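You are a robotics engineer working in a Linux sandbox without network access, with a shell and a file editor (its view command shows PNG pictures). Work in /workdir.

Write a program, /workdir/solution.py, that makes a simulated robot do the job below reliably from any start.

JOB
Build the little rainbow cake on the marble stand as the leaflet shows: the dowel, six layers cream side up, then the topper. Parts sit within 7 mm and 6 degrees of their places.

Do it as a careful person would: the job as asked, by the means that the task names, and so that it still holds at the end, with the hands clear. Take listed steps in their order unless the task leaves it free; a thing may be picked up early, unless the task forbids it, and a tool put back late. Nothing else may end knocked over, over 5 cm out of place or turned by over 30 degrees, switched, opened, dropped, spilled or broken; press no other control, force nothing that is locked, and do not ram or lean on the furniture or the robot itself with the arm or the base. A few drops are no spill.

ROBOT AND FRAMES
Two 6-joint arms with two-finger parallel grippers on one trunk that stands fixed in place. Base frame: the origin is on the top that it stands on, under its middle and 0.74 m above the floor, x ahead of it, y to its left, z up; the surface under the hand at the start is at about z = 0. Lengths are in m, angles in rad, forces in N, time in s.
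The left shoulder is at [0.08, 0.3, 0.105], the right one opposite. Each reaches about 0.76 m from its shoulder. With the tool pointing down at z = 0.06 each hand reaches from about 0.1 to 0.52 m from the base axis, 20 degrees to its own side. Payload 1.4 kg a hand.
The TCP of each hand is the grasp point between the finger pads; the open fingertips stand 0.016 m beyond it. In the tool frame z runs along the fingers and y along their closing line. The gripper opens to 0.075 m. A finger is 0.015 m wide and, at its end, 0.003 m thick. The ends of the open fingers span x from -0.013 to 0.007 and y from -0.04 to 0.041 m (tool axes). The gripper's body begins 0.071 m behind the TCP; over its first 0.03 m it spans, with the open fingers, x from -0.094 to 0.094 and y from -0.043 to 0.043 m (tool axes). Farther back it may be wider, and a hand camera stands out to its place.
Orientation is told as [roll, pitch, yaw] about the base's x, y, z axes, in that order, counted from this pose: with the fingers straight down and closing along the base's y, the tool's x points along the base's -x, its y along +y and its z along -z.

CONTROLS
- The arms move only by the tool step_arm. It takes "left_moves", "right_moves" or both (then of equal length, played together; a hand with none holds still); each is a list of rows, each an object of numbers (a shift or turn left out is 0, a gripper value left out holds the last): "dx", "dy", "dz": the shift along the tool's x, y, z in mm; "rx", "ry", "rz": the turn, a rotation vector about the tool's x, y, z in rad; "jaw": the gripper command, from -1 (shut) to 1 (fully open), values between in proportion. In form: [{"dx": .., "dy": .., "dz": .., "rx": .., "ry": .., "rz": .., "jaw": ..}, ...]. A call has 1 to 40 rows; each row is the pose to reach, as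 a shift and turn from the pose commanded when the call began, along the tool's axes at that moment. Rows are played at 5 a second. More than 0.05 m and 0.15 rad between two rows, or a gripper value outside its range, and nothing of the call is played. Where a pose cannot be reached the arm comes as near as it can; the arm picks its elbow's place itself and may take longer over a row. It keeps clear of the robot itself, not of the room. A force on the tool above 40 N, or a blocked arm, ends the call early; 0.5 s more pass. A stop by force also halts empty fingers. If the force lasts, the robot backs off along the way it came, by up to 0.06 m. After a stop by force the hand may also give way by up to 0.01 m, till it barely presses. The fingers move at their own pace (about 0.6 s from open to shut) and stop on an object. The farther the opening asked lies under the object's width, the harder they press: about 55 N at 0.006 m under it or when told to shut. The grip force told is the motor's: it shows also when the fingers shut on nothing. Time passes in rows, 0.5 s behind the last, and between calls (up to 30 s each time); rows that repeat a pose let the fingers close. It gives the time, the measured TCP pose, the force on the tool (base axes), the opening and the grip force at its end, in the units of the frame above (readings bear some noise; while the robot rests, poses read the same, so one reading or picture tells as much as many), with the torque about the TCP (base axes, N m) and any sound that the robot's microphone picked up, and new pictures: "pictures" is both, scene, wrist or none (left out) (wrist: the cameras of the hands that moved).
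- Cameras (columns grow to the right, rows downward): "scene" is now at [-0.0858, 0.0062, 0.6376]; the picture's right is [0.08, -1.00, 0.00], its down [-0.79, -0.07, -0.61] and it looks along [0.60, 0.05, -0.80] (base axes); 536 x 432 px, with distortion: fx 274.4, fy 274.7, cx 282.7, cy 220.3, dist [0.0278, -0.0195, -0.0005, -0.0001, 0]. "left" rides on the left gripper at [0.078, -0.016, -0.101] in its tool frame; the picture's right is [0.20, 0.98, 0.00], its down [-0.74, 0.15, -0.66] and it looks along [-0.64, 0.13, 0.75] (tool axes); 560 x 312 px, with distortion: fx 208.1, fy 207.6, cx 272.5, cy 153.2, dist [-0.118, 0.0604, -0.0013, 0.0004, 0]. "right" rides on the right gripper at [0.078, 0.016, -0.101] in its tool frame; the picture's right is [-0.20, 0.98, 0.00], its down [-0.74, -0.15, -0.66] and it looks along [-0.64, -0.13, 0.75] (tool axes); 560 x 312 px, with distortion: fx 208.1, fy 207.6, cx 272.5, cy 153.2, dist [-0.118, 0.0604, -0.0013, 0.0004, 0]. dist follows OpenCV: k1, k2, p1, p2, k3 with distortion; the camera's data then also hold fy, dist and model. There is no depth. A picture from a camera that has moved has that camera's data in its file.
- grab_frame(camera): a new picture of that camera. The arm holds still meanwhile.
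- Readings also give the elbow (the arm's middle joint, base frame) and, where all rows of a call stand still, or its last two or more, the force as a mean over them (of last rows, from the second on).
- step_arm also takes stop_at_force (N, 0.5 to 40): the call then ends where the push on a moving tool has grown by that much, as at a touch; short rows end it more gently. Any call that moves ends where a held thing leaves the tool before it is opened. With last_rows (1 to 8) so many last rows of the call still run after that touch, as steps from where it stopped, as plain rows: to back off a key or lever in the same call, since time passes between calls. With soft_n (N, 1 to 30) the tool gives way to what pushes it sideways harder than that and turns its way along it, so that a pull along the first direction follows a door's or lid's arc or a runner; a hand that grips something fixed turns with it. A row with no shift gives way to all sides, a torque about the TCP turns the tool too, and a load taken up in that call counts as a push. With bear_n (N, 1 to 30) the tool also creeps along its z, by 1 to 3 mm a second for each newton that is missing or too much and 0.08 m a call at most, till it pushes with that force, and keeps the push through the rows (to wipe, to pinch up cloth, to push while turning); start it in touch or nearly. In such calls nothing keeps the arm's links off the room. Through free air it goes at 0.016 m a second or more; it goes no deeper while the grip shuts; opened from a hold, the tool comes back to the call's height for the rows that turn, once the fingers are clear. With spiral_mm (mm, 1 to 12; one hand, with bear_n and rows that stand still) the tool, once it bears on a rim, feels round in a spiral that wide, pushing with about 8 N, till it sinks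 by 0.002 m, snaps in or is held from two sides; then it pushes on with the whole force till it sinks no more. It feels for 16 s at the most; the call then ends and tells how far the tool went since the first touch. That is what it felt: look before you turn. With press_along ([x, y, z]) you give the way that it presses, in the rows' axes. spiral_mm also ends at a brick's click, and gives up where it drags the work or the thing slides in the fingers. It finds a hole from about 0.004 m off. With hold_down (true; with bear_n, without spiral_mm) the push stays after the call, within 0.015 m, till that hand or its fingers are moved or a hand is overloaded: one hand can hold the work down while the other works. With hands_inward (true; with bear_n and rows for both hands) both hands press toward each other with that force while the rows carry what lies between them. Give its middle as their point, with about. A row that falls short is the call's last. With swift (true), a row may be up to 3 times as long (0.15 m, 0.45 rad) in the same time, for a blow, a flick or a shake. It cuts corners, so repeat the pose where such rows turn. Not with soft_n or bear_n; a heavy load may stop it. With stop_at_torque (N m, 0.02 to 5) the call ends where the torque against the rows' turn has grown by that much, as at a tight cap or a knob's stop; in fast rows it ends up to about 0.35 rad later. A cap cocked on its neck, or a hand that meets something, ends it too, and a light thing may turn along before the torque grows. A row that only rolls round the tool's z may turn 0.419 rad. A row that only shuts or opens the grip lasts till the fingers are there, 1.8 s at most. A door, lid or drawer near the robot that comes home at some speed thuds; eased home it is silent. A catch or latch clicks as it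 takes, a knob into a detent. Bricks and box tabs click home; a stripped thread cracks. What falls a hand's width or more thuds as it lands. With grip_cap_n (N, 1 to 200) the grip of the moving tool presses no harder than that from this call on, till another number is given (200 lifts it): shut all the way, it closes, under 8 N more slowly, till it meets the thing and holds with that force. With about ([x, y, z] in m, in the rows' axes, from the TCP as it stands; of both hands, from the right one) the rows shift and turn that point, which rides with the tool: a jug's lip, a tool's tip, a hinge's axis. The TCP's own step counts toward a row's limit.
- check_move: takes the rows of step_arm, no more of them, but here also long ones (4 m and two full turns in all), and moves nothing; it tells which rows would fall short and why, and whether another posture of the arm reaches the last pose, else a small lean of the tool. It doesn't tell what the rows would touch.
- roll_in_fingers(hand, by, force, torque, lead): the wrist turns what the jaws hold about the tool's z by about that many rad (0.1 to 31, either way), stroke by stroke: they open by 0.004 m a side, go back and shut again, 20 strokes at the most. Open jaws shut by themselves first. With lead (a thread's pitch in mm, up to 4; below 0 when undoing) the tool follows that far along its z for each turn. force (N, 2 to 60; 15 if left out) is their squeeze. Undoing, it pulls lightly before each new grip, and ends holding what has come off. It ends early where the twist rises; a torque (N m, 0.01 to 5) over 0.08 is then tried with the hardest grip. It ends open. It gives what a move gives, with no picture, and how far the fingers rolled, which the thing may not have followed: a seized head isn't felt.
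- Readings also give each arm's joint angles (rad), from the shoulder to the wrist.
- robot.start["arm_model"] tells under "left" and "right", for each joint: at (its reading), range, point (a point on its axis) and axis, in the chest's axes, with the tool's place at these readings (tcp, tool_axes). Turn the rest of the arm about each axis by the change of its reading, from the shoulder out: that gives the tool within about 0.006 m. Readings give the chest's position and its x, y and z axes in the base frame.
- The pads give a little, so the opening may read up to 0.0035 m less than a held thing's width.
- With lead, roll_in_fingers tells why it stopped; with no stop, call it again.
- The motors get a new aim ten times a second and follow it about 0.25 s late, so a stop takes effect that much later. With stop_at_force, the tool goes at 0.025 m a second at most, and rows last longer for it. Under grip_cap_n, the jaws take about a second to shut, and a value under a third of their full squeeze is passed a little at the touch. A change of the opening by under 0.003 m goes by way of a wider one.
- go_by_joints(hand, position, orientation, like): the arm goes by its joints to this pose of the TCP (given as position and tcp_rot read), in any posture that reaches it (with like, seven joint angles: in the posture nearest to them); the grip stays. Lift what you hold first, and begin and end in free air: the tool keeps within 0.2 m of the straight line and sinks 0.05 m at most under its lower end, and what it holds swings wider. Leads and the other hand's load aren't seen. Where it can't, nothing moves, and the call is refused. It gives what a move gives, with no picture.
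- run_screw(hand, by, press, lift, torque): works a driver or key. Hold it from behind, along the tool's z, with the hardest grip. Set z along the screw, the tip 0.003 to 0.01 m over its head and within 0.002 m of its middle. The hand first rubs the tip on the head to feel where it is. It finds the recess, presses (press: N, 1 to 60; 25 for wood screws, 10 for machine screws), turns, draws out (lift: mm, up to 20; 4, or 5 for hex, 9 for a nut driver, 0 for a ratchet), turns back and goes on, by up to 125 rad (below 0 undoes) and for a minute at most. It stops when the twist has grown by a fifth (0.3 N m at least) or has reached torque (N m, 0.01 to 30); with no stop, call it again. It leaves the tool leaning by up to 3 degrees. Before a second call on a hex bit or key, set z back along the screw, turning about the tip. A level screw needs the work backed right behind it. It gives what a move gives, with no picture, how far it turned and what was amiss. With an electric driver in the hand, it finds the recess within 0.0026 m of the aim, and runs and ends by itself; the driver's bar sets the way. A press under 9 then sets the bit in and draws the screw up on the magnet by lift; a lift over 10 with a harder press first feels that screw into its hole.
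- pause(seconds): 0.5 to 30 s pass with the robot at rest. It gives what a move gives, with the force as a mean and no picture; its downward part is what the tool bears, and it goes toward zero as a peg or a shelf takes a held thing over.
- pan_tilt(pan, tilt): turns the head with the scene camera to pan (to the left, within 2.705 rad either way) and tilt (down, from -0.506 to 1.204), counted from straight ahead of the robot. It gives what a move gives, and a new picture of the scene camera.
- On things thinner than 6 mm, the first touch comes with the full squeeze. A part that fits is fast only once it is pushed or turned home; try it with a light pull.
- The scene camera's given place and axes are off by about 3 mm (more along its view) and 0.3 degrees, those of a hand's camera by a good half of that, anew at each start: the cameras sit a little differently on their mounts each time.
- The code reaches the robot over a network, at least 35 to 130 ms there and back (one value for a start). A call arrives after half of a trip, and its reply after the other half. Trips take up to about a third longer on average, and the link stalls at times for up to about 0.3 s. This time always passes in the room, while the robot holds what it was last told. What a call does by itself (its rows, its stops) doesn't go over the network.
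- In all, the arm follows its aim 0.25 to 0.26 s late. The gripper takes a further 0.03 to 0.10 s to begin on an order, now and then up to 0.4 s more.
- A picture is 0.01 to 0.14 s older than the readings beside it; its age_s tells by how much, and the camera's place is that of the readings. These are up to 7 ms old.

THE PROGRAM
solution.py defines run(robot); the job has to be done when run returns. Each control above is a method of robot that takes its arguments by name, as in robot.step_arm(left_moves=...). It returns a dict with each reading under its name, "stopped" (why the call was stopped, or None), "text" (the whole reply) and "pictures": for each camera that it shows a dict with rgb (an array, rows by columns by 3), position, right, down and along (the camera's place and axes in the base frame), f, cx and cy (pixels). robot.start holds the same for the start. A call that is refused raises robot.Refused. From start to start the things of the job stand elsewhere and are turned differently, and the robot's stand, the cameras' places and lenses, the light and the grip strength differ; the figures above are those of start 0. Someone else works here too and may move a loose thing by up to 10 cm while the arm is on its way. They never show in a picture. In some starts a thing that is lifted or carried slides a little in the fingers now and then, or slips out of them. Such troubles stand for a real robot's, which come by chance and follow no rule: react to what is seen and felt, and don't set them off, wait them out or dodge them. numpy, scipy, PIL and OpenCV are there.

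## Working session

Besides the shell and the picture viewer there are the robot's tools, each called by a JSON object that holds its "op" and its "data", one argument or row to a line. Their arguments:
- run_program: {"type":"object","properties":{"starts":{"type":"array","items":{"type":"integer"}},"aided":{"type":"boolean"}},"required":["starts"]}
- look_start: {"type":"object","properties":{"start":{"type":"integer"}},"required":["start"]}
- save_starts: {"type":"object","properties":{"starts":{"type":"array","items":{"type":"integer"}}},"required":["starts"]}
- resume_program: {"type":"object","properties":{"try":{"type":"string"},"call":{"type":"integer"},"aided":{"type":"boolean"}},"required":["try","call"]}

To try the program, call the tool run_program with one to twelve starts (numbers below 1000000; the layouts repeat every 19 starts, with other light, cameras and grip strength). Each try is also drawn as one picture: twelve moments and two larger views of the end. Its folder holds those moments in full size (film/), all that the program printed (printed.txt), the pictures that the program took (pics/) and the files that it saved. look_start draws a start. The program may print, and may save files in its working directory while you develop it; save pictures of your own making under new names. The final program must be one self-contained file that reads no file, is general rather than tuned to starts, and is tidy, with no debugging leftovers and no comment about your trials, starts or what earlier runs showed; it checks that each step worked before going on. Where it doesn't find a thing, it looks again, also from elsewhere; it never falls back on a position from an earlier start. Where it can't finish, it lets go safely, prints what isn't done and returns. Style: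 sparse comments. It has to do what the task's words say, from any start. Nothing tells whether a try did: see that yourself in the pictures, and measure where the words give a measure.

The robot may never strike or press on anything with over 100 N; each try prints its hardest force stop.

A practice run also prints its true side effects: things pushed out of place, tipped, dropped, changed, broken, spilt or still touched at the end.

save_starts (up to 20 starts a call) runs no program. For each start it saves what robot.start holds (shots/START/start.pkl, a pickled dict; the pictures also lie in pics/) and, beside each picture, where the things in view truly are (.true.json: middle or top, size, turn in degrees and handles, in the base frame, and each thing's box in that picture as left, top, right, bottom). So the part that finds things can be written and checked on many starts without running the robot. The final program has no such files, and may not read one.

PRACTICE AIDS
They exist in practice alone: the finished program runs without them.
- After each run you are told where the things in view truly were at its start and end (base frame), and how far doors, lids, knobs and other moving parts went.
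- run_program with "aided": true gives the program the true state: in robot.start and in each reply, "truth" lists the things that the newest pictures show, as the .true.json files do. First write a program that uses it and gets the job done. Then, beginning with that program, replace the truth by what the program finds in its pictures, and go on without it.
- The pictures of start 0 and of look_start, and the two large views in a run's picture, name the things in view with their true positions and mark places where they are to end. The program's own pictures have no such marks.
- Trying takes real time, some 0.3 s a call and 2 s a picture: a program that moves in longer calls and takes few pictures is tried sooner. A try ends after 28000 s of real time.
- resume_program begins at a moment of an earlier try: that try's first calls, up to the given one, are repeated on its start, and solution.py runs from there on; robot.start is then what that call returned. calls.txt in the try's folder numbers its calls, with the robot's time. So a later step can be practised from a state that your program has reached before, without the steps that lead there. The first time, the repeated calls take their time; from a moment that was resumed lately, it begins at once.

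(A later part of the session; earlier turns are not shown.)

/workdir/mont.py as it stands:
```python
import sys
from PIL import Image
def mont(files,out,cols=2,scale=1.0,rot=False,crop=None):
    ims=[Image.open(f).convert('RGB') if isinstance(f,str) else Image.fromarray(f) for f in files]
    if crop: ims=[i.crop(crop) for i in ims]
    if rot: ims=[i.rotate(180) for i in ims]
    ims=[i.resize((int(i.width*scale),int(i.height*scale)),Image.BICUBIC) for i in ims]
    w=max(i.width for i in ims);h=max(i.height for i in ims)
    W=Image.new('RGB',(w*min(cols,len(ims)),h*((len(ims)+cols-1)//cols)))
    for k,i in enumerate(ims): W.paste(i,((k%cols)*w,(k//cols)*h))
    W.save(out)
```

{"op": "run_program", "data": {
  "starts": [191,192,193,194,195,196,197,198,199,200,201,202]
}}

```text
start 191: the program ran to its end; ended at 381 s after 200 calls; force stops 0; side effects: none; picture: runs/046_start191/film.png
truly, at the start (base frame, m): marble cake stand middle [0.341, 0.07, 0.025], turned -90.0 degrees; cake dowel middle [0.451, -0.1, 0.074], turned -90.0 degrees; purple sponge layer middle [0.344, 0.318, 0.017], turned 178.0 degrees; blue sponge layer middle [0.176, -0.039, 0.015], turned -76.0 degrees; green sponge layer middle [0.23, 0.321, 0.017], turned -92.0 degrees; yellow sponge layer middle [0.278, -0.059, 0.016], turned -26.0 degrees; orange sponge layer middle [0.433, 0.261, 0.017], turned 97.0 degrees; red sponge layer middle [0.246, 0.213, 0.017], turned -152.0 degrees; rainbow topper middle [0.48, 0.018, 0.039], turned -139.0 degrees; pink sponge layer middle [0.351, -0.2, 0.016], turned -90.0 degrees; dowel rest middle [0.451, -0.13, 0.023], turned -90.0 degrees; brown sponge layer middle [0.256, -0.2, 0.016], turned -90.0 degrees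; rainbow cake leaflet middle [0.616, 0.31, 0.133], turned -90.0 degrees; grey backdrop board middle [0.341, 0.07, 0.004], turned -90.0 degrees; tea towel middle [0.285, 0.547, 0.021], its own corners [[0.403, 0.566, 0.001], [0.276, 0.62, 0.001], [0.217, 0.479, 0.001], [0.245, 0.436, 0.0]], 22% lying open
truly, at the end (base frame, m): marble cake stand middle [0.341, 0.07, 0.025], turned -90.0 degrees; purple sponge layer middle [0.34, 0.071, 0.05], turned 144.0 degrees; blue sponge layer middle [0.34, 0.07, 0.066], turned -138.0 degrees; green sponge layer middle [0.34, 0.07, 0.082], turned -179.0 degrees; yellow sponge layer middle [0.34, 0.07, 0.098], turned -17.0 degrees; orange sponge layer middle [0.34, 0.07, 0.114], turned 67.0 degrees; red sponge layer middle [0.341, 0.07, 0.13], turned -115.0 degrees; rainbow topper middle [0.341, 0.071, 0.148], turned -118.0 degrees; tea towel middle [0.283, 0.546, 0.021], its own corners [[0.403, 0.566, 0.001], [0.276, 0.621, 0.001], [0.216, 0.479, 0.001], [0.245, 0.436, 0.0]], 23% lying open; brown sponge layer middle [0.256, -0.2, 0.016], turned -90.0 degrees; pink sponge layer middle [0.351, -0.2, 0.016], turned -90.0 degrees; rainbow cake leaflet middle [0.616, 0.31, 0.133], turned -90.0 degrees; dowel rest middle [0.453, -0.132, 0.023], turned -91.0 degrees; grey backdrop board middle [0.341, 0.07, 0.004], turned -90.0 degrees
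The cake is built.

start 192: the program ran to its end; ended at 392 s after 208 calls; force stops 0; side effects: none; picture: runs/046_start192/film.png
truly, at the start (base frame, m): marble cake stand middle [0.341, 0.02, 0.025], turned -90.0 degrees; cake dowel middle [0.451, -0.15, 0.074], turned -90.0 degrees; purple sponge layer middle [0.256, 0.298, 0.017], turned 61.0 degrees; blue sponge layer middle [0.516, -0.016, 0.013], turned 122.0 degrees; green sponge layer middle [0.192, 0.098, 0.016], turned 162.0 degrees; yellow sponge layer middle [0.587, -0.161, 0.008], turned 108.0 degrees; orange sponge layer middle [0.195, 0.006, 0.016], turned 170.0 degrees; red sponge layer middle [0.342, 0.183, 0.017], turned -134.0 degrees; rainbow topper middle [0.391, -0.15, 0.039], turned -131.0 degrees; pink sponge layer middle [0.351, -0.25, 0.016], turned -90.0 degrees; dowel rest middle [0.451, -0.18, 0.023], turned -90.0 degrees; brown sponge layer middle [0.256, -0.25, 0.016], turned -90.0 degrees; rainbow cake leaflet middle [0.616, 0.26, 0.133], turned -90.0 degrees; tea towel middle [0.284, 0.496, 0.021], its own corners [[0.403, 0.516, 0.001], [0.276, 0.57, 0.001], [0.216, 0.429, 0.001], [0.245, 0.386, 0.0]], 22% lying open; grey backdrop board middle [0.341, 0.02, 0.004], turned -90.0 degrees
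truly, at the end (base frame, m): marble cake stand middle [0.341, 0.02, 0.025], turned -90.0 degrees; purple sponge layer middle [0.341, 0.02, 0.05], turned -25.0 degrees; blue sponge layer middle [0.342, 0.02, 0.066], turned 147.0 degrees; green sponge layer middle [0.343, 0.02, 0.082], turned 143.0 degrees; yellow sponge layer middle [0.344, 0.02, 0.098], turned 99.0 degrees; orange sponge layer middle [0.345, 0.019, 0.114], turned 152.0 degrees; red sponge layer middle [0.346, 0.019, 0.13], turned -157.0 degrees; rainbow topper middle [0.345, 0.02, 0.148], turned -118.0 degrees; tea towel middle [0.283, 0.496, 0.02], its own corners [[0.403, 0.516, 0.001], [0.276, 0.571, 0.001], [0.215, 0.428, 0.001], [0.245, 0.386, 0.0]], 22% lying open; brown sponge layer middle [0.256, -0.25, 0.016], turned -90.0 degrees; pink sponge layer middle [0.351, -0.25, 0.016], turned -90.0 degrees; dowel rest middle [0.45, -0.18, 0.023], turned -90.0 degrees; rainbow cake leaflet middle [0.616, 0.26, 0.133], turned -90.0 degrees; grey backdrop board middle [0.341, 0.02, 0.004], turned -90.0 degrees
The cake is built.

start 193: the program ran to its end; ended at 381 s after 193 calls; force stops 0; side effects: none; picture: runs/046_start193/film.png
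truly, at the start (base frame, m): marble cake stand middle [0.196, -0.01, 0.025], turned -20.0 degrees; cake dowel middle [0.401, -0.2, 0.074], turned -90.0 degrees; purple sponge layer middle [0.389, 0.221, 0.017], turned -112.0 degrees; blue sponge layer middle [0.403, -0.067, 0.016], turned 15.0 degrees; green sponge layer middle [0.418, 0.07, 0.016], turned -112.0 degrees; yellow sponge layer middle [0.573, -0.099, 0.008], turned -93.0 degrees; orange sponge layer middle [0.218, 0.138, 0.017], turned 16.0 degrees; red sponge layer middle [0.206, 0.268, 0.017], turned 89.0 degrees; rainbow topper middle [0.309, -0.182, 0.039], turned -56.0 degrees; dowel rest middle [0.401, -0.23, 0.023], turned -90.0 degrees; pink sponge layer middle [0.301, -0.3, 0.016], turned -90.0 degrees; rainbow cake leaflet middle [0.576, 0.188, 0.133], turned -89.0 degrees; brown sponge layer middle [0.206, -0.3, 0.016], turned -90.0 degrees; tea towel middle [0.235, 0.447, 0.021], its own corners [[0.353, 0.466, 0.001], [0.226, 0.52, 0.001], [0.168, 0.38, 0.001], [0.195, 0.336, 0.0]], 22% lying open; grey backdrop board middle [0.291, -0.03, 0.004], turned -90.0 degrees
truly, at the end (base frame, m): marble cake stand middle [0.196, -0.01, 0.025], turned -20.0 degrees; purple sponge layer middle [0.197, -0.01, 0.05], turned -165.0 degrees; blue sponge layer middle [0.197, -0.01, 0.066], turned 11.0 degrees; green sponge layer middle [0.198, -0.01, 0.082], turned -148.0 degrees; yellow sponge layer middle [0.198, -0.01, 0.098], turned -80.0 degrees; orange sponge layer middle [0.2, -0.01, 0.114], turned 19.0 degrees; red sponge layer middle [0.201, -0.009, 0.13], turned 78.0 degrees; rainbow topper middle [0.2, -0.009, 0.148], turned -61.0 degrees; tea towel middle [0.233, 0.446, 0.021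], its own corners [[0.353, 0.466, 0.001], [0.226, 0.52, 0.001], [0.167, 0.379, 0.001], [0.195, 0.336, 0.0]], 22% lying open; pink sponge layer middle [0.301, -0.3, 0.016], turned -90.0 degrees; brown sponge layer middle [0.206, -0.3, 0.016], turned -90.0 degrees; dowel rest middle [0.401, -0.231, 0.023], turned -90.0 degrees; rainbow cake leaflet middle [0.576, 0.188, 0.133], turned -89.0 degrees; grey backdrop board middle [0.291, -0.03, 0.004], turned -90.0 degrees
The cake is built.

start 194: the program ran to its end; ended at 399 s after 205 calls; force stops 0; side effects: none; picture: runs/046_start194/film.png
truly, at the start (base frame, m): marble cake stand middle [0.361, -0.033, 0.025], turned -105.0 degrees; cake dowel middle [0.451, -0.2, 0.074], turned -90.0 degrees; purple sponge layer middle [0.432, 0.207, 0.017], turned -88.0 degrees; blue sponge layer middle [0.196, -0.053, 0.016], turned 61.0 degrees; green sponge layer middle [0.245, 0.106, 0.017], turned -14.0 degrees; yellow sponge layer middle [0.191, -0.222, 0.016], turned -99.0 degrees; orange sponge layer middle [0.245, 0.232, 0.017], turned 65.0 degrees; red sponge layer middle [0.448, 0.129, 0.017], turned 17.0 degrees; rainbow topper middle [0.529, -0.177, 0.023], turned 176.0 degrees; pink sponge layer middle [0.351, -0.3, 0.016], turned -90.0 degrees; dowel rest middle [0.451, -0.23, 0.023], turned -90.0 degrees; brown sponge layer middle [0.256, -0.3, 0.016], turned -90.0 degrees; tea towel middle [0.285, 0.447, 0.021], its own corners [[0.403, 0.466, 0.001], [0.276, 0.52, 0.001], [0.217, 0.379, 0.001], [0.245, 0.336, 0.0]], 22% lying open; rainbow cake leaflet middle [0.623, 0.192, 0.133], turned -89.0 degrees; grey backdrop board middle [0.341, -0.03, 0.004], turned -90.0 degrees
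truly, at the end (base frame, m): marble cake stand middle [0.361, -0.033, 0.025], turned -105.0 degrees; purple sponge layer middle [0.361, -0.033, 0.05], turned -114.0 degrees; blue sponge layer middle [0.36, -0.033, 0.066], turned 40.0 degrees; green sponge layer middle [0.36, -0.033, 0.082], turned -16.0 degrees; yellow sponge layer middle [0.36, -0.033, 0.098], turned -54.0 degrees; orange sponge layer middle [0.359, -0.033, 0.114], turned -30.0 degrees; red sponge layer middle [0.359, -0.034, 0.13], turned -1.0 degrees; rainbow topper middle [0.358, -0.033, 0.148], turned -128.0 degrees; tea towel middle [0.283, 0.446, 0.02], its own corners [[0.403, 0.466, 0.001], [0.276, 0.52, 0.001], [0.216, 0.379, 0.001], [0.245, 0.336, 0.0]], 22% lying open; brown sponge layer middle [0.256, -0.3, 0.016], turned -90.0 degrees; pink sponge layer middle [0.351, -0.3, 0.016], turned -90.0 degrees; dowel rest middle [0.451, -0.23, 0.023], turned -90.0 degrees; rainbow cake leaflet middle [0.623, 0.192, 0.133], turned -89.0 degrees; grey backdrop board middle [0.341, -0.03, 0.004], turned -90.0 degrees
The cake is built.

start 195: the program ran to its end; ended at 389 s after 200 calls; force stops 0; side effects: none; picture: runs/046_start195/film.png
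truly, at the start (base frame, m): marble cake stand middle [0.325, -0.034, 0.025], turned -91.0 degrees; cake dowel middle [0.432, -0.206, 0.074], turned -91.0 degrees; purple sponge layer middle [0.246, 0.241, 0.017], turned 17.0 degrees; blue sponge layer middle [0.196, 0.047, 0.016], turned -120.0 degrees; green sponge layer middle [0.403, 0.212, 0.017], turned 90.0 degrees; yellow sponge layer middle [0.143, -0.087, 0.013], turned 159.0 degrees; orange sponge layer middle [0.475, -0.129, 0.016], turned -14.0 degrees; red sponge layer middle [0.337, 0.109, 0.017], turned 108.0 degrees; rainbow topper middle [0.44, -0.326, 0.039], turned -81.0 degrees; dowel rest middle [0.431, -0.236, 0.023], turned -91.0 degrees; pink sponge layer middle [0.33, -0.304, 0.016], turned -91.0 degrees; brown sponge layer middle [0.235, -0.302, 0.016], turned -91.0 degrees; tea towel middle [0.285, 0.447, 0.021], its own corners [[0.403, 0.466, 0.001], [0.276, 0.52, 0.001], [0.218, 0.379, 0.001], [0.245, 0.336, 0.0]], 22% lying open; rainbow cake leaflet middle [0.608, 0.162, 0.133], turned -91.0 degrees; grey backdrop board middle [0.325, -0.034, 0.004], turned -91.0 degrees
truly, at the end (base frame, m): marble cake stand middle [0.325, -0.034, 0.025], turned -91.0 degrees; purple sponge layer middle [0.325, -0.034, 0.05], turned -63.0 degrees; blue sponge layer middle [0.325, -0.034, 0.066], turned -111.0 degrees; green sponge layer middle [0.326, -0.035, 0.082], turned 36.0 degrees; yellow sponge layer middle [0.326, -0.035, 0.098], turned -153.0 degrees; orange sponge layer middle [0.327, -0.036, 0.114], turned 1.0 degrees; red sponge layer middle [0.328, -0.037, 0.13], turned 90.0 degrees; rainbow topper middle [0.327, -0.037, 0.148], turned 56.0 degrees; tea towel middle [0.283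, 0.446, 0.02], its own corners [[0.403, 0.466, 0.001], [0.276, 0.521, 0.001], [0.216, 0.379, 0.001], [0.245, 0.336, 0.0]], 22% lying open; pink sponge layer middle [0.33, -0.304, 0.016], turned -91.0 degrees; brown sponge layer middle [0.235, -0.302, 0.016], turned -91.0 degrees; dowel rest middle [0.432, -0.237, 0.023], turned -91.0 degrees; grey backdrop board middle [0.325, -0.034, 0.004], turned -91.0 degrees; rainbow cake leaflet middle [0.608, 0.162, 0.133], turned -91.0 degrees
The cake is built.

start 196: the program ran to its end; ended at 391 s after 199 calls; force stops 0; side effects: none; picture: runs/046_start196/film.png
truly, at the start (base frame, m): marble cake stand middle [0.263, 0.092, 0.025], turned -32.0 degrees; cake dowel middle [0.451, -0.1, 0.074], turned -90.0 degrees; purple sponge layer middle [0.463, 0.303, 0.017], turned -75.0 degrees; blue sponge layer middle [0.378, -0.115, 0.016], turned -16.0 degrees; green sponge layer middle [0.342, 0.246, 0.017], turned 106.0 degrees; yellow sponge layer middle [0.195, -0.084, 0.016], turned -122.0 degrees; orange sponge layer middle [0.51, 0.026, 0.014], turned 170.0 degrees; red sponge layer middle [0.246, 0.341, 0.017], turned 106.0 degrees; rainbow topper middle [0.523, -0.092, 0.023], turned -91.0 degrees; pink sponge layer middle [0.351, -0.2, 0.016], turned -90.0 degrees; dowel rest middle [0.451, -0.13, 0.023], turned -90.0 degrees; brown sponge layer middle [0.256, -0.2, 0.016], turned -90.0 degrees; rainbow cake leaflet middle [0.616, 0.31, 0.133], turned -90.0 degrees; grey backdrop board middle [0.341, 0.07, 0.004], turned -90.0 degrees; tea towel middle [0.285, 0.547, 0.021], its own corners [[0.403, 0.566, 0.001], [0.276, 0.62, 0.001], [0.217, 0.479, 0.001], [0.245, 0.436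, 0.0]], 22% lying open
truly, at the end (base frame, m): marble cake stand middle [0.263, 0.092, 0.025], turned -32.0 degrees; purple sponge layer middle [0.263, 0.092, 0.05], turned -123.0 degrees; blue sponge layer middle [0.262, 0.091, 0.066], turned 20.0 degrees; green sponge layer middle [0.262, 0.091, 0.082], turned 52.0 degrees; yellow sponge layer middle [0.262, 0.09, 0.098], turned -133.0 degrees; orange sponge layer middle [0.262, 0.09, 0.114], turned 146.0 degrees; red sponge layer middle [0.262, 0.09, 0.13], turned 112.0 degrees; rainbow topper middle [0.263, 0.09, 0.148], turned -67.0 degrees; tea towel middle [0.283, 0.546, 0.02], its own corners [[0.403, 0.566, 0.001], [0.276, 0.62, 0.001], [0.216, 0.479, 0.001], [0.245, 0.436, 0.0]], 22% lying open; brown sponge layer middle [0.256, -0.2, 0.016], turned -90.0 degrees; pink sponge layer middle [0.351, -0.2, 0.016], turned -90.0 degrees; rainbow cake leaflet middle [0.616, 0.31, 0.133], turned -90.0 degrees; dowel rest middle [0.451, -0.13, 0.023], turned -90.0 degrees; grey backdrop board middle [0.341, 0.07, 0.004], turned -90.0 degrees
The cake is built.

start 197: the program ran to its end; ended at 380 s after 196 calls; force stops 0; side effects: none; picture: runs/046_start197/film.png
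truly, at the start (base frame, m): marble cake stand middle [0.336, 0.055, 0.025], turned -89.0 degrees; cake dowel middle [0.448, -0.114, 0.074], turned -89.0 degrees; purple sponge layer middle [0.232, 0.302, 0.016], turned -38.0 degrees; blue sponge layer middle [0.37, 0.203, 0.016], turned 86.0 degrees; green sponge layer middle [0.458, 0.381, 0.016], turned -64.0 degrees; yellow sponge layer middle [0.208, -0.097, 0.016], turned 104.0 degrees; orange sponge layer middle [0.202, 0.13, 0.016], turned 102.0 degrees; red sponge layer middle [0.504, 0.027, 0.014], turned -103.0 degrees; rainbow topper middle [0.39, -0.093, 0.039], turned 131.0 degrees; pink sponge layer middle [0.349, -0.215, 0.016], turned -89.0 degrees; dowel rest middle [0.448, -0.144, 0.023], turned -89.0 degrees; brown sponge layer middle [0.254, -0.216, 0.016], turned -89.0 degrees; rainbow cake leaflet middle [0.615, 0.345, 0.133], turned -90.0 degrees; grey backdrop board middle [0.336, 0.055, 0.004], turned -89.0 degrees; tea towel middle [0.285, 0.547, 0.022], its own corners [[0.403, 0.566, 0.001], [0.276, 0.62, 0.001], [0.218, 0.479, 0.001], [0.244, 0.437, 0.001]], 22% lying open
truly, at the end (base frame, m): marble cake stand middle [0.336, 0.055, 0.025], turned -89.0 degrees; cake dowel middle [0.335, 0.055, 0.078], turned -60.0 degrees; purple sponge layer middle [0.335, 0.055, 0.05], turned -133.0 degrees; blue sponge layer middle [0.335, 0.054, 0.066], turned 62.0 degrees; green sponge layer middle [0.334, 0.054, 0.082], turned -116.0 degrees; yellow sponge layer middle [0.334, 0.055, 0.098], turned 90.0 degrees; orange sponge layer middle [0.334, 0.055, 0.114], turned 87.0 degrees; red sponge layer middle [0.333, 0.054, 0.13], turned -101.0 degrees; rainbow topper middle [0.334,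 0.054, 0.147], turned 109.0 degrees; tea towel middle [0.285, 0.547, 0.022], its own corners [[0.403, 0.566, 0.001], [0.276, 0.62, 0.001], [0.218, 0.479, 0.001], [0.244, 0.437, 0.001]], 22% lying open; brown sponge layer middle [0.254, -0.216, 0.016], turned -89.0 degrees; pink sponge layer middle [0.349, -0.215, 0.016], turned -89.0 degrees; rainbow cake leaflet middle [0.615, 0.345, 0.133], turned -90.0 degrees; dowel rest middle [0.449, -0.144, 0.023], turned -90.0 degrees; grey backdrop board middle [0.336, 0.055, 0.004], turned -89.0 degrees
The cake is built.

start 198: the program ran to its end; ended at 858 s after 435 calls; force stops 0; side effects: none; picture: runs/046_start198/film.png
truly, at the start (base frame, m): marble cake stand middle [0.395, -0.053, 0.025], turned 173.0 degrees; cake dowel middle [0.451, -0.205, 0.074], turned -89.0 degrees; purple sponge layer middle [0.364, 0.126, 0.017], turned 31.0 degrees; blue sponge layer middle [0.613, -0.24, 0.008], turned -142.0 degrees; green sponge layer middle [0.418, 0.262, 0.017], turned -83.0 degrees; yellow sponge layer middle [0.443, -0.354, 0.016], turned 54.0 degrees; orange sponge layer middle [0.212, 0.173, 0.017], turned 153.0 degrees; red sponge layer middle [0.182, -0.033, 0.016], turned 171.0 degrees; rainbow topper middle [0.313, -0.211, 0.039], turned -53.0 degrees; pink sponge layer middle [0.352, -0.306, 0.016], turned -89.0 degrees; dowel rest middle [0.451, -0.235, 0.023], turned -89.0 degrees; brown sponge layer middle [0.257, -0.308, 0.016], turned -89.0 degrees; tea towel middle [0.285, 0.447, 0.021], its own corners [[0.403, 0.466, 0.001], [0.276, 0.52, 0.001], [0.217, 0.379, 0.001], [0.244, 0.337, 0.0]], 22% lying open; rainbow cake leaflet middle [0.624, 0.236, 0.133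], turned -90.0 degrees; grey backdrop board middle [0.338, -0.036, 0.004], turned -89.0 degrees
truly, at the end (base frame, m): marble cake stand middle [0.395, -0.052, 0.025], turned 173.0 degrees; cake dowel middle [0.397, -0.052, 0.078], turned -63.0 degrees; purple sponge layer middle [0.395, -0.052, 0.05], turned 9.0 degrees; blue sponge layer middle [0.396, -0.051, 0.066], turned -152.0 degrees; green sponge layer middle [0.396, -0.051, 0.082], turned -63.0 degrees; yellow sponge layer middle [0.397, -0.05, 0.098], turned 91.0 degrees; orange sponge layer middle [0.398, -0.05, 0.114], turned 114.0 degrees; red sponge layer middle [0.398, -0.05, 0.13], turned -152.0 degrees; rainbow topper middle [0.398, -0.051, 0.148], turned -56.0 degrees; tea towel middle [0.284, 0.446, 0.021], its own corners [[0.403, 0.466, 0.001], [0.276, 0.52, 0.001], [0.216, 0.379, 0.001], [0.244, 0.337, 0.0]], 22% lying open; brown sponge layer middle [0.257, -0.308, 0.016], turned -89.0 degrees; pink sponge layer middle [0.352, -0.306, 0.016], turned -89.0 degrees; dowel rest middle [0.451, -0.234, 0.023], turned -89.0 degrees; rainbow cake leaflet middle [0.624, 0.236, 0.133], turned -90.0 degrees; grey backdrop board middle [0.338, -0.036, 0.004], turned -89.0 degrees
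green: it will not go in
green: the right hand does not see it in the fingers
green: the right hand does not see it in the fingers
green: the right hand does not see it in the fingers
green: the right hand does not see it in the fingers
green: the right hand does not see it in the fingers
red: it is not where it was
red: the right hand does not see it in the fingers
The cake is built.

start 199: the program ran to its end; ended at 440 s after 217 calls; force stops 0; side effects: none; picture: runs/046_start199/film.png
truly, at the start (base frame, m): marble cake stand middle [0.284, -0.048, 0.025], turned 15.0 degrees; cake dowel middle [0.442, -0.243, 0.074], turned -90.0 degrees; purple sponge layer middle [0.24, 0.23, 0.016], turned -178.0 degrees; blue sponge layer middle [0.156, -0.229, 0.013], turned -161.0 degrees; green sponge layer middle [0.354, 0.23, 0.016], turned 51.0 degrees; yellow sponge layer middle [0.328, -0.242, 0.016], turned 116.0 degrees; orange sponge layer middle [0.222, 0.128, 0.016], turned 158.0 degrees; red sponge layer middle [0.462, -0.031, 0.016], turned -97.0 degrees; rainbow topper middle [0.54, -0.098, 0.023], turned -58.0 degrees; dowel rest middle [0.442, -0.272, 0.023], turned -91.0 degrees; pink sponge layer middle [0.341, -0.341, 0.016], turned -91.0 degrees; brown sponge layer middle [0.246, -0.341, 0.016], turned -91.0 degrees; tea towel middle [0.286, 0.447, 0.022], its own corners [[0.403, 0.466, 0.001], [0.276, 0.52, 0.001], [0.218, 0.379, 0.001], [0.245, 0.336, 0.001]], 22% lying open; rainbow cake leaflet middle [0.634, 0.254, 0.133], turned -90.0 degrees; grey backdrop board middle [0.333, -0.071, 0.004], turned -91.0 degrees
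truly, at the end (base frame, m): marble cake stand middle [0.284, -0.048, 0.025], turned 15.0 degrees; purple sponge layer middle [0.283, -0.047, 0.05], turned 82.0 degrees; blue sponge layer middle [0.283, -0.048, 0.066], turned 158.0 degrees; green sponge layer middle [0.282, -0.048, 0.082], turned -8.0 degrees; yellow sponge layer middle [0.281, -0.047, 0.098], turned 154.0 degrees; orange sponge layer middle [0.28, -0.047, 0.114], turned 172.0 degrees; red sponge layer middle [0.28, -0.047, 0.13], turned -107.0 degrees; rainbow topper middle [0.28, -0.047, 0.147], turned -57.0 degrees; tea towel middle [0.286, 0.447, 0.022], its own corners [[0.403, 0.466, 0.001], [0.276, 0.52, 0.001], [0.218, 0.379, 0.001], [0.245, 0.336, 0.001]], 22% lying open; brown sponge layer middle [0.246, -0.341, 0.016], turned -91.0 degrees; pink sponge layer middle [0.341, -0.341, 0.016], turned -91.0 degrees; dowel rest middle [0.442, -0.273, 0.023], turned -91.0 degrees; grey backdrop board middle [0.333, -0.071, 0.004], turned -91.0 degrees; rainbow cake leaflet middle [0.634, 0.254, 0.133], turned -90.0 degrees
blue: stopped in row 19 (right hand): the arm was blocked (arm near the robot's body); the commanded pose is now the measured one
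The cake is built.

start 200: the program ran to its end; ended at 362 s after 183 calls; force stops 0; side effects: none; picture: runs/046_start200/film.png
truly, at the start (base frame, m): marble cake stand middle [0.187, -0.119, 0.025], turned -1.0 degrees; cake dowel middle [0.451, -0.15, 0.074], turned -90.0 degrees; purple sponge layer middle [0.225, 0.287, 0.017], turned -164.0 degrees; blue sponge layer middle [0.323, -0.126, 0.016], turned 89.0 degrees; green sponge layer middle [0.444, 0.172, 0.017], turned -32.0 degrees; yellow sponge layer middle [0.466, 0.004, 0.016], turned 91.0 degrees; orange sponge layer middle [0.206, 0.071, 0.016], turned -71.0 degrees; red sponge layer middle [0.351, 0.034, 0.016], turned 103.0 degrees; rainbow topper middle [0.516, -0.129, 0.023], turned -151.0 degrees; pink sponge layer middle [0.351, -0.25, 0.016], turned -90.0 degrees; dowel rest middle [0.451, -0.18, 0.023], turned -90.0 degrees; brown sponge layer middle [0.256, -0.25, 0.016], turned -90.0 degrees; rainbow cake leaflet middle [0.628, 0.247, 0.133], turned -89.0 degrees; tea towel middle [0.285, 0.497, 0.021], its own corners [[0.403, 0.516, 0.001], [0.276, 0.57, 0.001], [0.217, 0.429, 0.001], [0.245, 0.386, 0.0]], 22% lying open; grey backdrop board middle [0.341, 0.02, 0.004], turned -90.0 degrees
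truly, at the end (base frame, m): marble cake stand middle [0.187, -0.119, 0.025], turned -1.0 degrees; purple sponge layer middle [0.187, -0.119, 0.05], turned 62.0 degrees; blue sponge layer middle [0.187, -0.118, 0.066], turned 107.0 degrees; green sponge layer middle [0.187, -0.119, 0.082], turned -88.0 degrees; yellow sponge layer middle [0.187, -0.119, 0.098], turned 55.0 degrees; orange sponge layer middle [0.186, -0.118, 0.114], turned -68.0 degrees; red sponge layer middle [0.187, -0.118, 0.13], turned 70.0 degrees; rainbow topper middle [0.186, -0.118, 0.147], turned -113.0 degrees; tea towel middle [0.285, 0.497, 0.021], its own corners [[0.403, 0.516, 0.001], [0.276, 0.57, 0.001], [0.217, 0.429, 0.001], [0.245, 0.386, 0.0]], 22% lying open; brown sponge layer middle [0.256, -0.25, 0.016], turned -90.0 degrees; pink sponge layer middle [0.351, -0.25, 0.016], turned -90.0 degrees; dowel rest middle [0.451, -0.18, 0.023], turned -90.0 degrees; rainbow cake leaflet middle [0.628, 0.247, 0.133], turned -89.0 degrees; grey backdrop board middle [0.341, 0.02, 0.004], turned -90.0 degrees
The cake is built.

start 201: the program ran to its end; ended at 582 s after 255 calls; force stops 0; side effects: none; picture: runs/046_start201/film.png
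truly, at the start (base frame, m): marble cake stand middle [0.237, -0.067, 0.025], turned 117.0 degrees; cake dowel middle [0.4, -0.215, 0.074], turned -90.0 degrees; purple sponge layer middle [0.218, 0.237, 0.016], turned 23.0 degrees; blue sponge layer middle [0.501, -0.09, 0.008], turned -104.0 degrees; green sponge layer middle [0.351, 0.211, 0.016], turned -48.0 degrees; yellow sponge layer middle [0.409, 0.025, 0.016], turned -121.0 degrees; orange sponge layer middle [0.354, 0.117, 0.016], turned -159.0 degrees; red sponge layer middle [0.188, 0.107, 0.016], turned 131.0 degrees; rainbow topper middle [0.495, -0.288, 0.02], turned -39.0 degrees; dowel rest middle [0.4, -0.245, 0.023], turned -90.0 degrees; pink sponge layer middle [0.3, -0.315, 0.016], turned -90.0 degrees; rainbow cake leaflet middle [0.575, 0.217, 0.133], turned -92.0 degrees; brown sponge layer middle [0.205, -0.315, 0.016], turned -90.0 degrees; tea towel middle [0.236, 0.447, 0.022], its own corners [[0.353, 0.466, 0.001], [0.226, 0.52, 0.001], [0.168, 0.379, 0.001], [0.195, 0.337, 0.001]], 22% lying open; grey backdrop board middle [0.289, -0.045, 0.004], turned -90.0 degrees
truly, at the end (base frame, m): marble cake stand middle [0.237, -0.067, 0.025], turned 117.0 degrees; purple sponge layer middle [0.238, -0.067, 0.05], turned -85.0 degrees; blue sponge layer middle [0.239, -0.067, 0.066], turned -67.0 degrees; green sponge layer middle [0.239, -0.067, 0.082], turned -109.0 degrees; yellow sponge layer middle [0.24, -0.066, 0.098], turned -145.0 degrees; orange sponge layer middle [0.241, -0.066, 0.114], turned 165.0 degrees; red sponge layer middle [0.241, -0.065, 0.13], turned 138.0 degrees; rainbow topper middle [0.241, -0.066, 0.147], turned -116.0 degrees; tea towel middle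 [0.236, 0.447, 0.022], its own corners [[0.353, 0.466, 0.001], [0.226, 0.52, 0.001], [0.168, 0.379, 0.001], [0.195, 0.337, 0.001]], 22% lying open; pink sponge layer middle [0.3, -0.315, 0.016], turned -90.0 degrees; brown sponge layer middle [0.205, -0.315, 0.016], turned -90.0 degrees; dowel rest middle [0.4, -0.245, 0.023], turned -90.0 degrees; rainbow cake leaflet middle [0.575, 0.217, 0.133], turned -92.0 degrees; grey backdrop board middle [0.289, -0.045, 0.004], turned -90.0 degrees
The cake is built.

start 202: the program ran to its end; ended at 440 s after 213 calls; force stops 0; side effects: none; picture: runs/046_start202/film.png
truly, at the start (base frame, m): marble cake stand middle [0.369, -0.033, 0.025], turned 170.0 degrees; cake dowel middle [0.401, -0.2, 0.074], turned -90.0 degrees; purple sponge layer middle [0.169, 0.108, 0.017], turned 4.0 degrees; blue sponge layer middle [0.278, -0.172, 0.016], turned 37.0 degrees; green sponge layer middle [0.415, 0.125, 0.017], turned 67.0 degrees; yellow sponge layer middle [0.144, -0.061, 0.016], turned 173.0 degrees; orange sponge layer middle [0.311, 0.233, 0.017], turned 67.0 degrees; red sponge layer middle [0.189, 0.202, 0.017], turned 84.0 degrees; rainbow topper middle [0.486, -0.2, 0.023], turned 34.0 degrees; dowel rest middle [0.401, -0.23, 0.023], turned -90.0 degrees; pink sponge layer middle [0.301, -0.3, 0.016], turned -90.0 degrees; rainbow cake leaflet middle [0.577, 0.233, 0.133], turned -92.0 degrees; brown sponge layer middle [0.206, -0.3, 0.016], turned -90.0 degrees; tea towel middle [0.235, 0.447, 0.021], its own corners [[0.353, 0.466, 0.001], [0.226, 0.52, 0.001], [0.168, 0.379, 0.001], [0.195, 0.336, 0.0]], 22% lying open; grey backdrop board middle [0.291, -0.03, 0.004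], turned -90.0 degrees
truly, at the end (base frame, m): marble cake stand middle [0.369, -0.033, 0.025], turned 170.0 degrees; cake dowel middle [0.368, -0.034, 0.078], turned -72.0 degrees; purple sponge layer middle [0.369, -0.034, 0.05], turned -26.0 degrees; blue sponge layer middle [0.368, -0.034, 0.066], turned 50.0 degrees; green sponge layer middle [0.368, -0.034, 0.082], turned 49.0 degrees; yellow sponge layer middle [0.369, -0.035, 0.098], turned -133.0 degrees; orange sponge layer middle [0.368, -0.034, 0.114], turned 30.0 degrees; red sponge layer middle [0.368, -0.035, 0.13], turned 41.0 degrees; rainbow topper middle [0.367, -0.034, 0.148], turned -113.0 degrees; tea towel middle [0.233, 0.446, 0.021], its own corners [[0.353, 0.466, 0.001], [0.226, 0.52, 0.001], [0.166, 0.379, 0.001], [0.195, 0.336, 0.0]], 22% lying open; pink sponge layer middle [0.301, -0.3, 0.016], turned -90.0 degrees; brown sponge layer middle [0.206, -0.3, 0.016], turned -90.0 degrees; dowel rest middle [0.401, -0.23, 0.023], turned -90.0 degrees; rainbow cake leaflet middle [0.577, 0.233, 0.133], turned -92.0 degrees; grey backdrop board middle [0.291, -0.03, 0.004], turned -90.0 degrees
The cake is built.
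```

```bash
cd /workdir && cp solution.py solution_046.py; grep -n "facing" src/*.py | head; grep -n -i "block\|stopp" runs/046_start199/calls.txt | cut -c1-300 | head; ls runs/046_start199 runs/046_start199/film
```

```text
src/job.py:187:            facing = found and unit(view.T[:3, 3] - middle) @ found.axis
src/job.py:188:            if found and abs(facing) > 0.3:
src/job.py:190:                T = found.T if facing > 0 else found.T @ flip
src/job.py:191:                log('ends', arm.side, round(facing, 2), round(found.match, 2), round(bore_darkness(view, T), 2))
src/parts.py:18:    lift, back_off, plumb, slope, facing, rolling = 0.03, 0.055, 0.08, 0.36, 0.0, 0.0
src/parts.py:139:    back_off, depth, plumb, slope, facing = 0.072, PIN_L, 0.2, 0.3, 0.6
src/plan.py:31:            self.onward[arm] = part.costs + (costs + part.facing * np.cos(self.yaws(arm, part.grasps)) ** 2).min(0)
src/plan.py:56:        costs = self.seat_costs(arm, grasps, widths) + self.part.facing * np.cos(yaws) ** 2
runs/046_start199:
calls.txt
film
film.png
pics
printed.txt
solution.py

runs/046_start199/film:
00_0s.png
01_32s.png
02_54s.png
03_81s.png
04_105s.png
05_126s.png
06_160s.png
07_191s.png
08_244s.png
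09_308s.png
10_367s.png
11_440s.png
```

View /workdir/runs/046_start198/film.png

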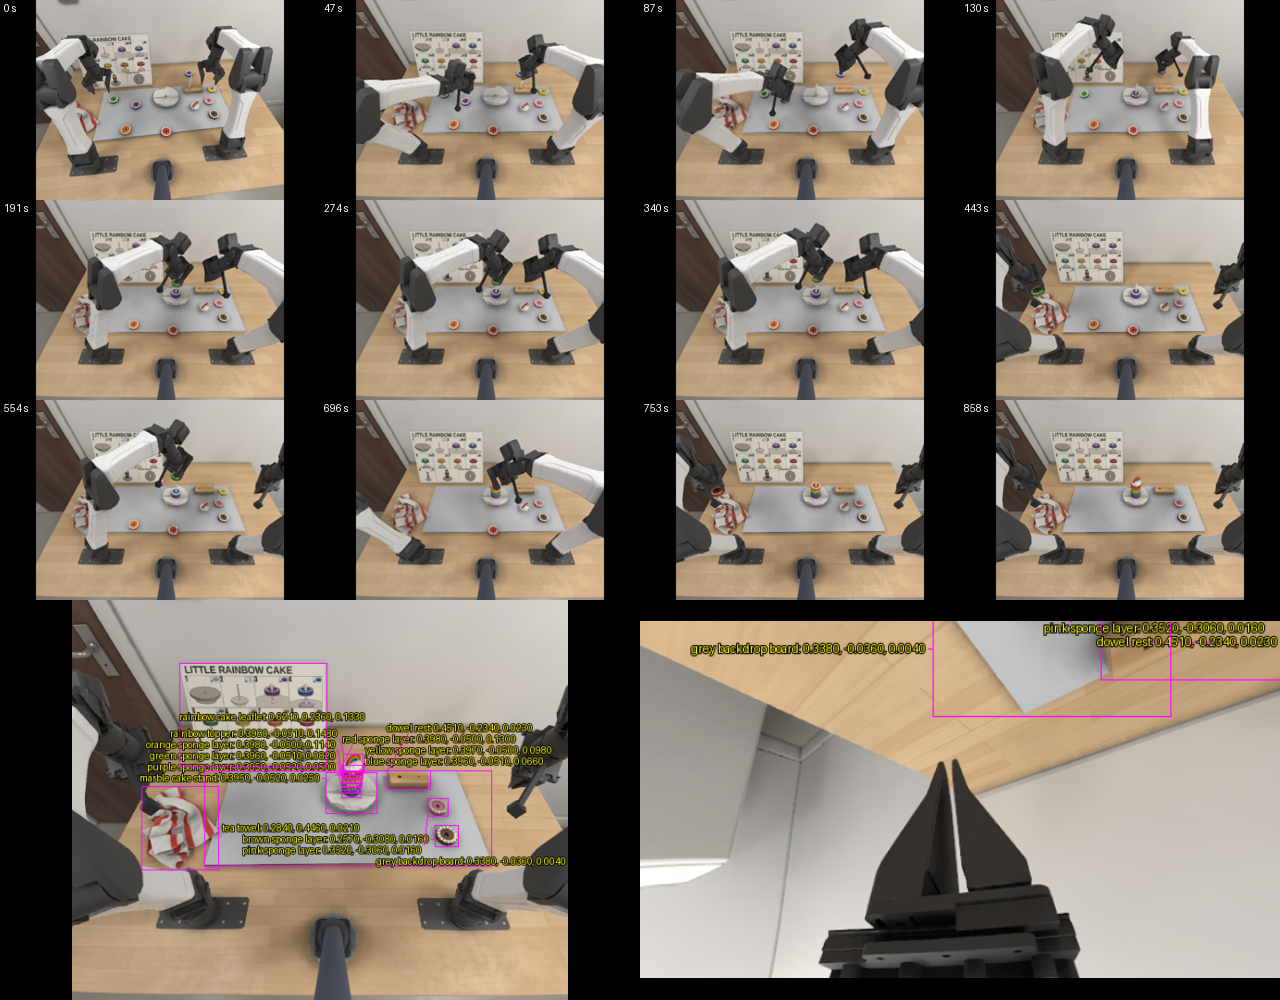

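View /workdir/runs/046_start199/film.png

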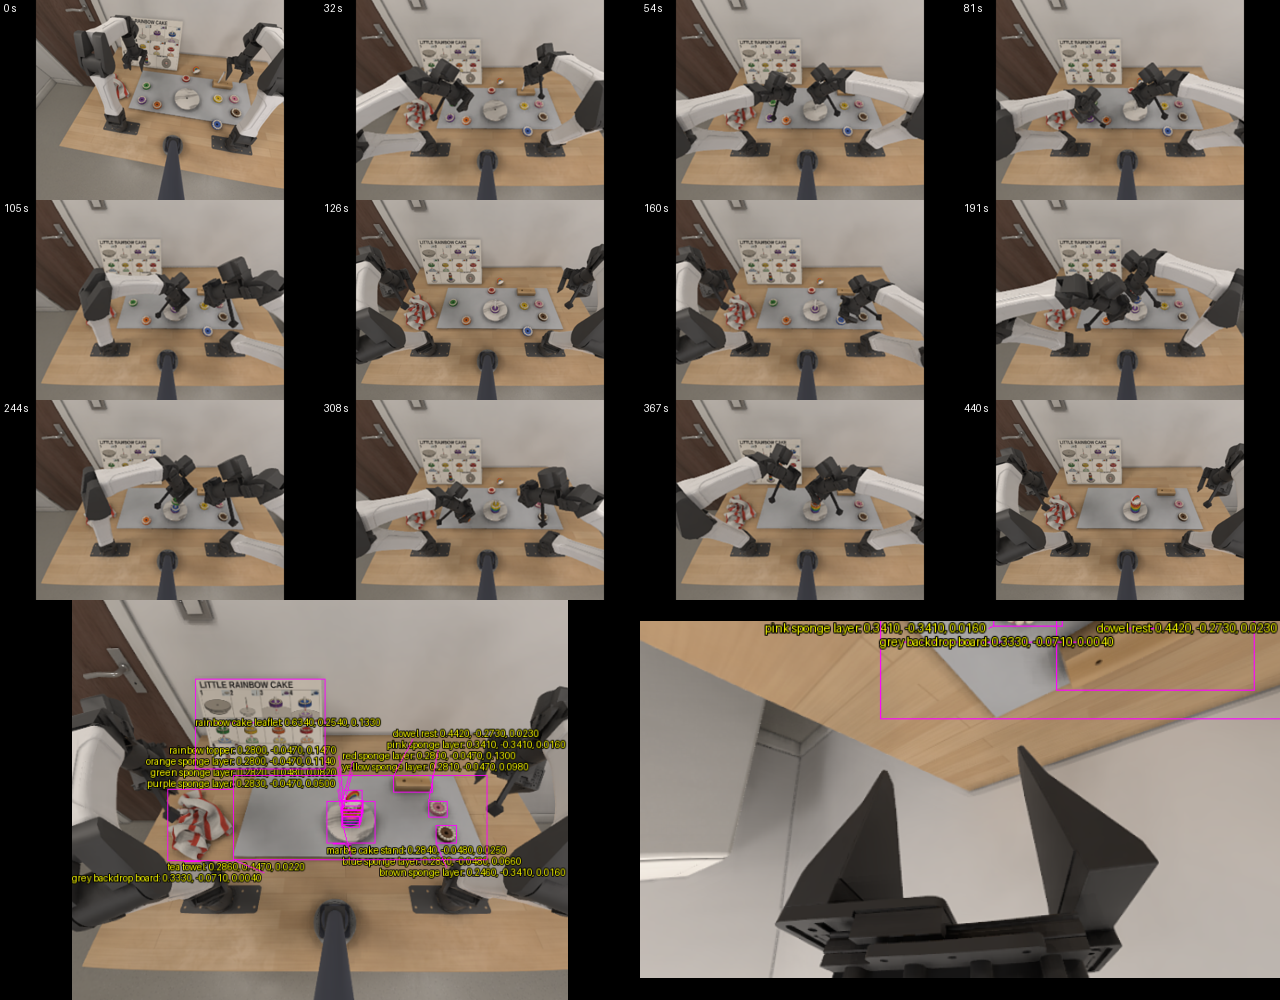

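```bash
cd /workdir && cat runs/046_start198/printed.txt; awk 'NR>=62 && NR<=330' runs/046_start198/calls.txt | cut -c1-60 | grep -n -v "xxx" | awk '{printf "%s | ", $0} END{print ""}' | cut -c1-1500; grep -n pan_tilt runs/046_start198/calls.txt | cut -c1-80; ls runs/046_start198/pics/*.png | xargs -n1 basename | sed 's/.png//' | tr '\n' ' '; cat runs/046_start198/pics/002_left.json
```

```text
green: it will not go in
green: the right hand does not see it in the fingers
green: the right hand does not see it in the fingers
green: the right hand does not see it in the fingers
green: the right hand does not see it in the fingers
green: the right hand does not see it in the fingers
red: it is not where it was
red: the right hand does not see it in the fingers
The cake is built.
1:62 116.2 s step_arm | 2:63 116.3 s grab_frame | 3:64 123.7 s step_arm | 4:65 123.8 s grab_frame | 5:66 125.7 s step_arm | 6:67 127.9 s step_arm | 7:68 130.4 s step_arm | 8:69 134.2 s step_arm | 9:70 134.3 s grab_frame | 10:71 134.7 s grab_frame | 11:72 140.1 s step_arm | 12:73 140.2 s grab_frame | 13:74 140.7 s grab_frame | 14:75 145.7 s step_arm | 15:76 145.8 s grab_frame | 16:77 146.3 s grab_frame | 17:78 149.0 s step_arm | 18:79 149.1 s grab_frame | 19:80 149.4 s grab_frame | 20:81 154.2 s step_arm | 21:82 155.4 s step_arm | 22:83 157.4 s step_arm | 23:84 157.5 s grab_frame | 24:85 162.4 s step_arm | 25:86 162.5 s grab_frame | 26:87 170.6 s step_arm | 27:88 170.7 s grab_frame | 28:89 172.7 s step_arm | 29:90 174.5 s step_arm | 30:91 177.3 s step_arm | 31:92 180.7 s step_arm | 32:93 186.1 s step_arm | 33:94 186.2 s grab_frame | 34:95 186.7 s grab_frame | 35:96 189.3 s step_arm | 36:97 189.4 s grab_frame | 37:98 189.7 s grab_frame | 38:99 191.2 s step_arm | 39:100 196.2 s step_arm | 40:101 196.3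 s grab_frame | 41:102 196.7 s grab_frame | 42:103 199.3 s step_arm | 43:104 199.4 s grab_frame | 44:105 199.7 s grab_frame | 45:106 201.0 s step_arm | 46:107 206.0 s step_arm | 47:108 206.1 s grab_frame | 48:109 206.5 s grab_frame | 49:110 209.2 s step_arm | 50:111 209.3 s grab_frame | 51:112 209.6 s grab_frame | 52:113 210.8 s step_arm | 53:114 215.8 s step_arm | 54:115 215.9 s grab_frame | 55:116 216.3 s grab_frame | 56:117 219.0 s step_arm | 57:118 219.1 s grab_frame | 58:119 21
6:6 5.7 s pan_tilt
160:160 286.0 s pan_tilt
194:194 349.7 s pan_tilt
221:221 410.0 s pan_tilt
235:235 442.7 s pan_tilt
256:256 493.6 s pan_tilt
270:270 526.2 s pan_tilt
360:360 705.6 s pan_tilt
380:380 752.8 s pan_tilt
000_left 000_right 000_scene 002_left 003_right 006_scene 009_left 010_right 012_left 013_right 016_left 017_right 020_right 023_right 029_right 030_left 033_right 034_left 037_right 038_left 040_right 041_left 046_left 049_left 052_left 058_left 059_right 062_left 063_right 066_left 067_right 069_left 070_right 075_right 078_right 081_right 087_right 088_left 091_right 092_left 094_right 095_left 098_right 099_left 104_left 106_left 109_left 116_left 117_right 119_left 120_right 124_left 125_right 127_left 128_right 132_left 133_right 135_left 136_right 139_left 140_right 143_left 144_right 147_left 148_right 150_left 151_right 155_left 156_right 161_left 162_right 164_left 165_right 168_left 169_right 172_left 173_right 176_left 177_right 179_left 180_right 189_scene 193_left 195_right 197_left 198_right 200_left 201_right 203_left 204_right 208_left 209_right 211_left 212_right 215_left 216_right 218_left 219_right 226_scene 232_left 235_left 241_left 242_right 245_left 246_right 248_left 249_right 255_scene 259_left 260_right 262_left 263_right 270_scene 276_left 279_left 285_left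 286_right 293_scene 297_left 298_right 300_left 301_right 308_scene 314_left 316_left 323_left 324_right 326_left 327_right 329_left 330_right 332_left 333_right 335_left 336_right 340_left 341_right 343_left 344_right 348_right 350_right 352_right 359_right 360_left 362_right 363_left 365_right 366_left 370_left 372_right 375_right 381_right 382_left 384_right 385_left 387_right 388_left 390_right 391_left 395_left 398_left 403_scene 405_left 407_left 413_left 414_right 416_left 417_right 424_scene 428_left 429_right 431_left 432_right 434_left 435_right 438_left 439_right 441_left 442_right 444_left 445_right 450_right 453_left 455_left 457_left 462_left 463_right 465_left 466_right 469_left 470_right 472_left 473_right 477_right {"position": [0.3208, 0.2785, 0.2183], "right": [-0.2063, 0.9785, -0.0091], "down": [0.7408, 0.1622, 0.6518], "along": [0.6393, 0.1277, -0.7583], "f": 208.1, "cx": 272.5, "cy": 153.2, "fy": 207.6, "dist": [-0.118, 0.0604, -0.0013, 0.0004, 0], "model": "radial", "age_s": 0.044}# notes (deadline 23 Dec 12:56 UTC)
```

```bash
cd /workdir && cat > pw.py <<'E'
from dev import *
run=sys.argv[1]; ims=[]
for n in sys.argv[2:]:
    f=glob.glob(f'runs/{run}/pics/{int(n):03d}_*.png')[0]; p=cv2.imread(f)[...,::-1]
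    im=np.ascontiguousarray(p[::-1,::-1] if p.shape[1]==560 else p)
    cv2.putText(im,os.path.basename(f)[:-4],(5,18),0,.6,(255,255,0),2); ims.append(im)
mont(ims,'v/a.png',2 if len(ims)<5 else 3,1.3 if len(ims)<5 else 0.95)
E
python3 pw.py 046_start198 116 117 120 119 219 249 263 286 301 323 324 417
```

```text
(no output)
```

View /workdir/v/a.png

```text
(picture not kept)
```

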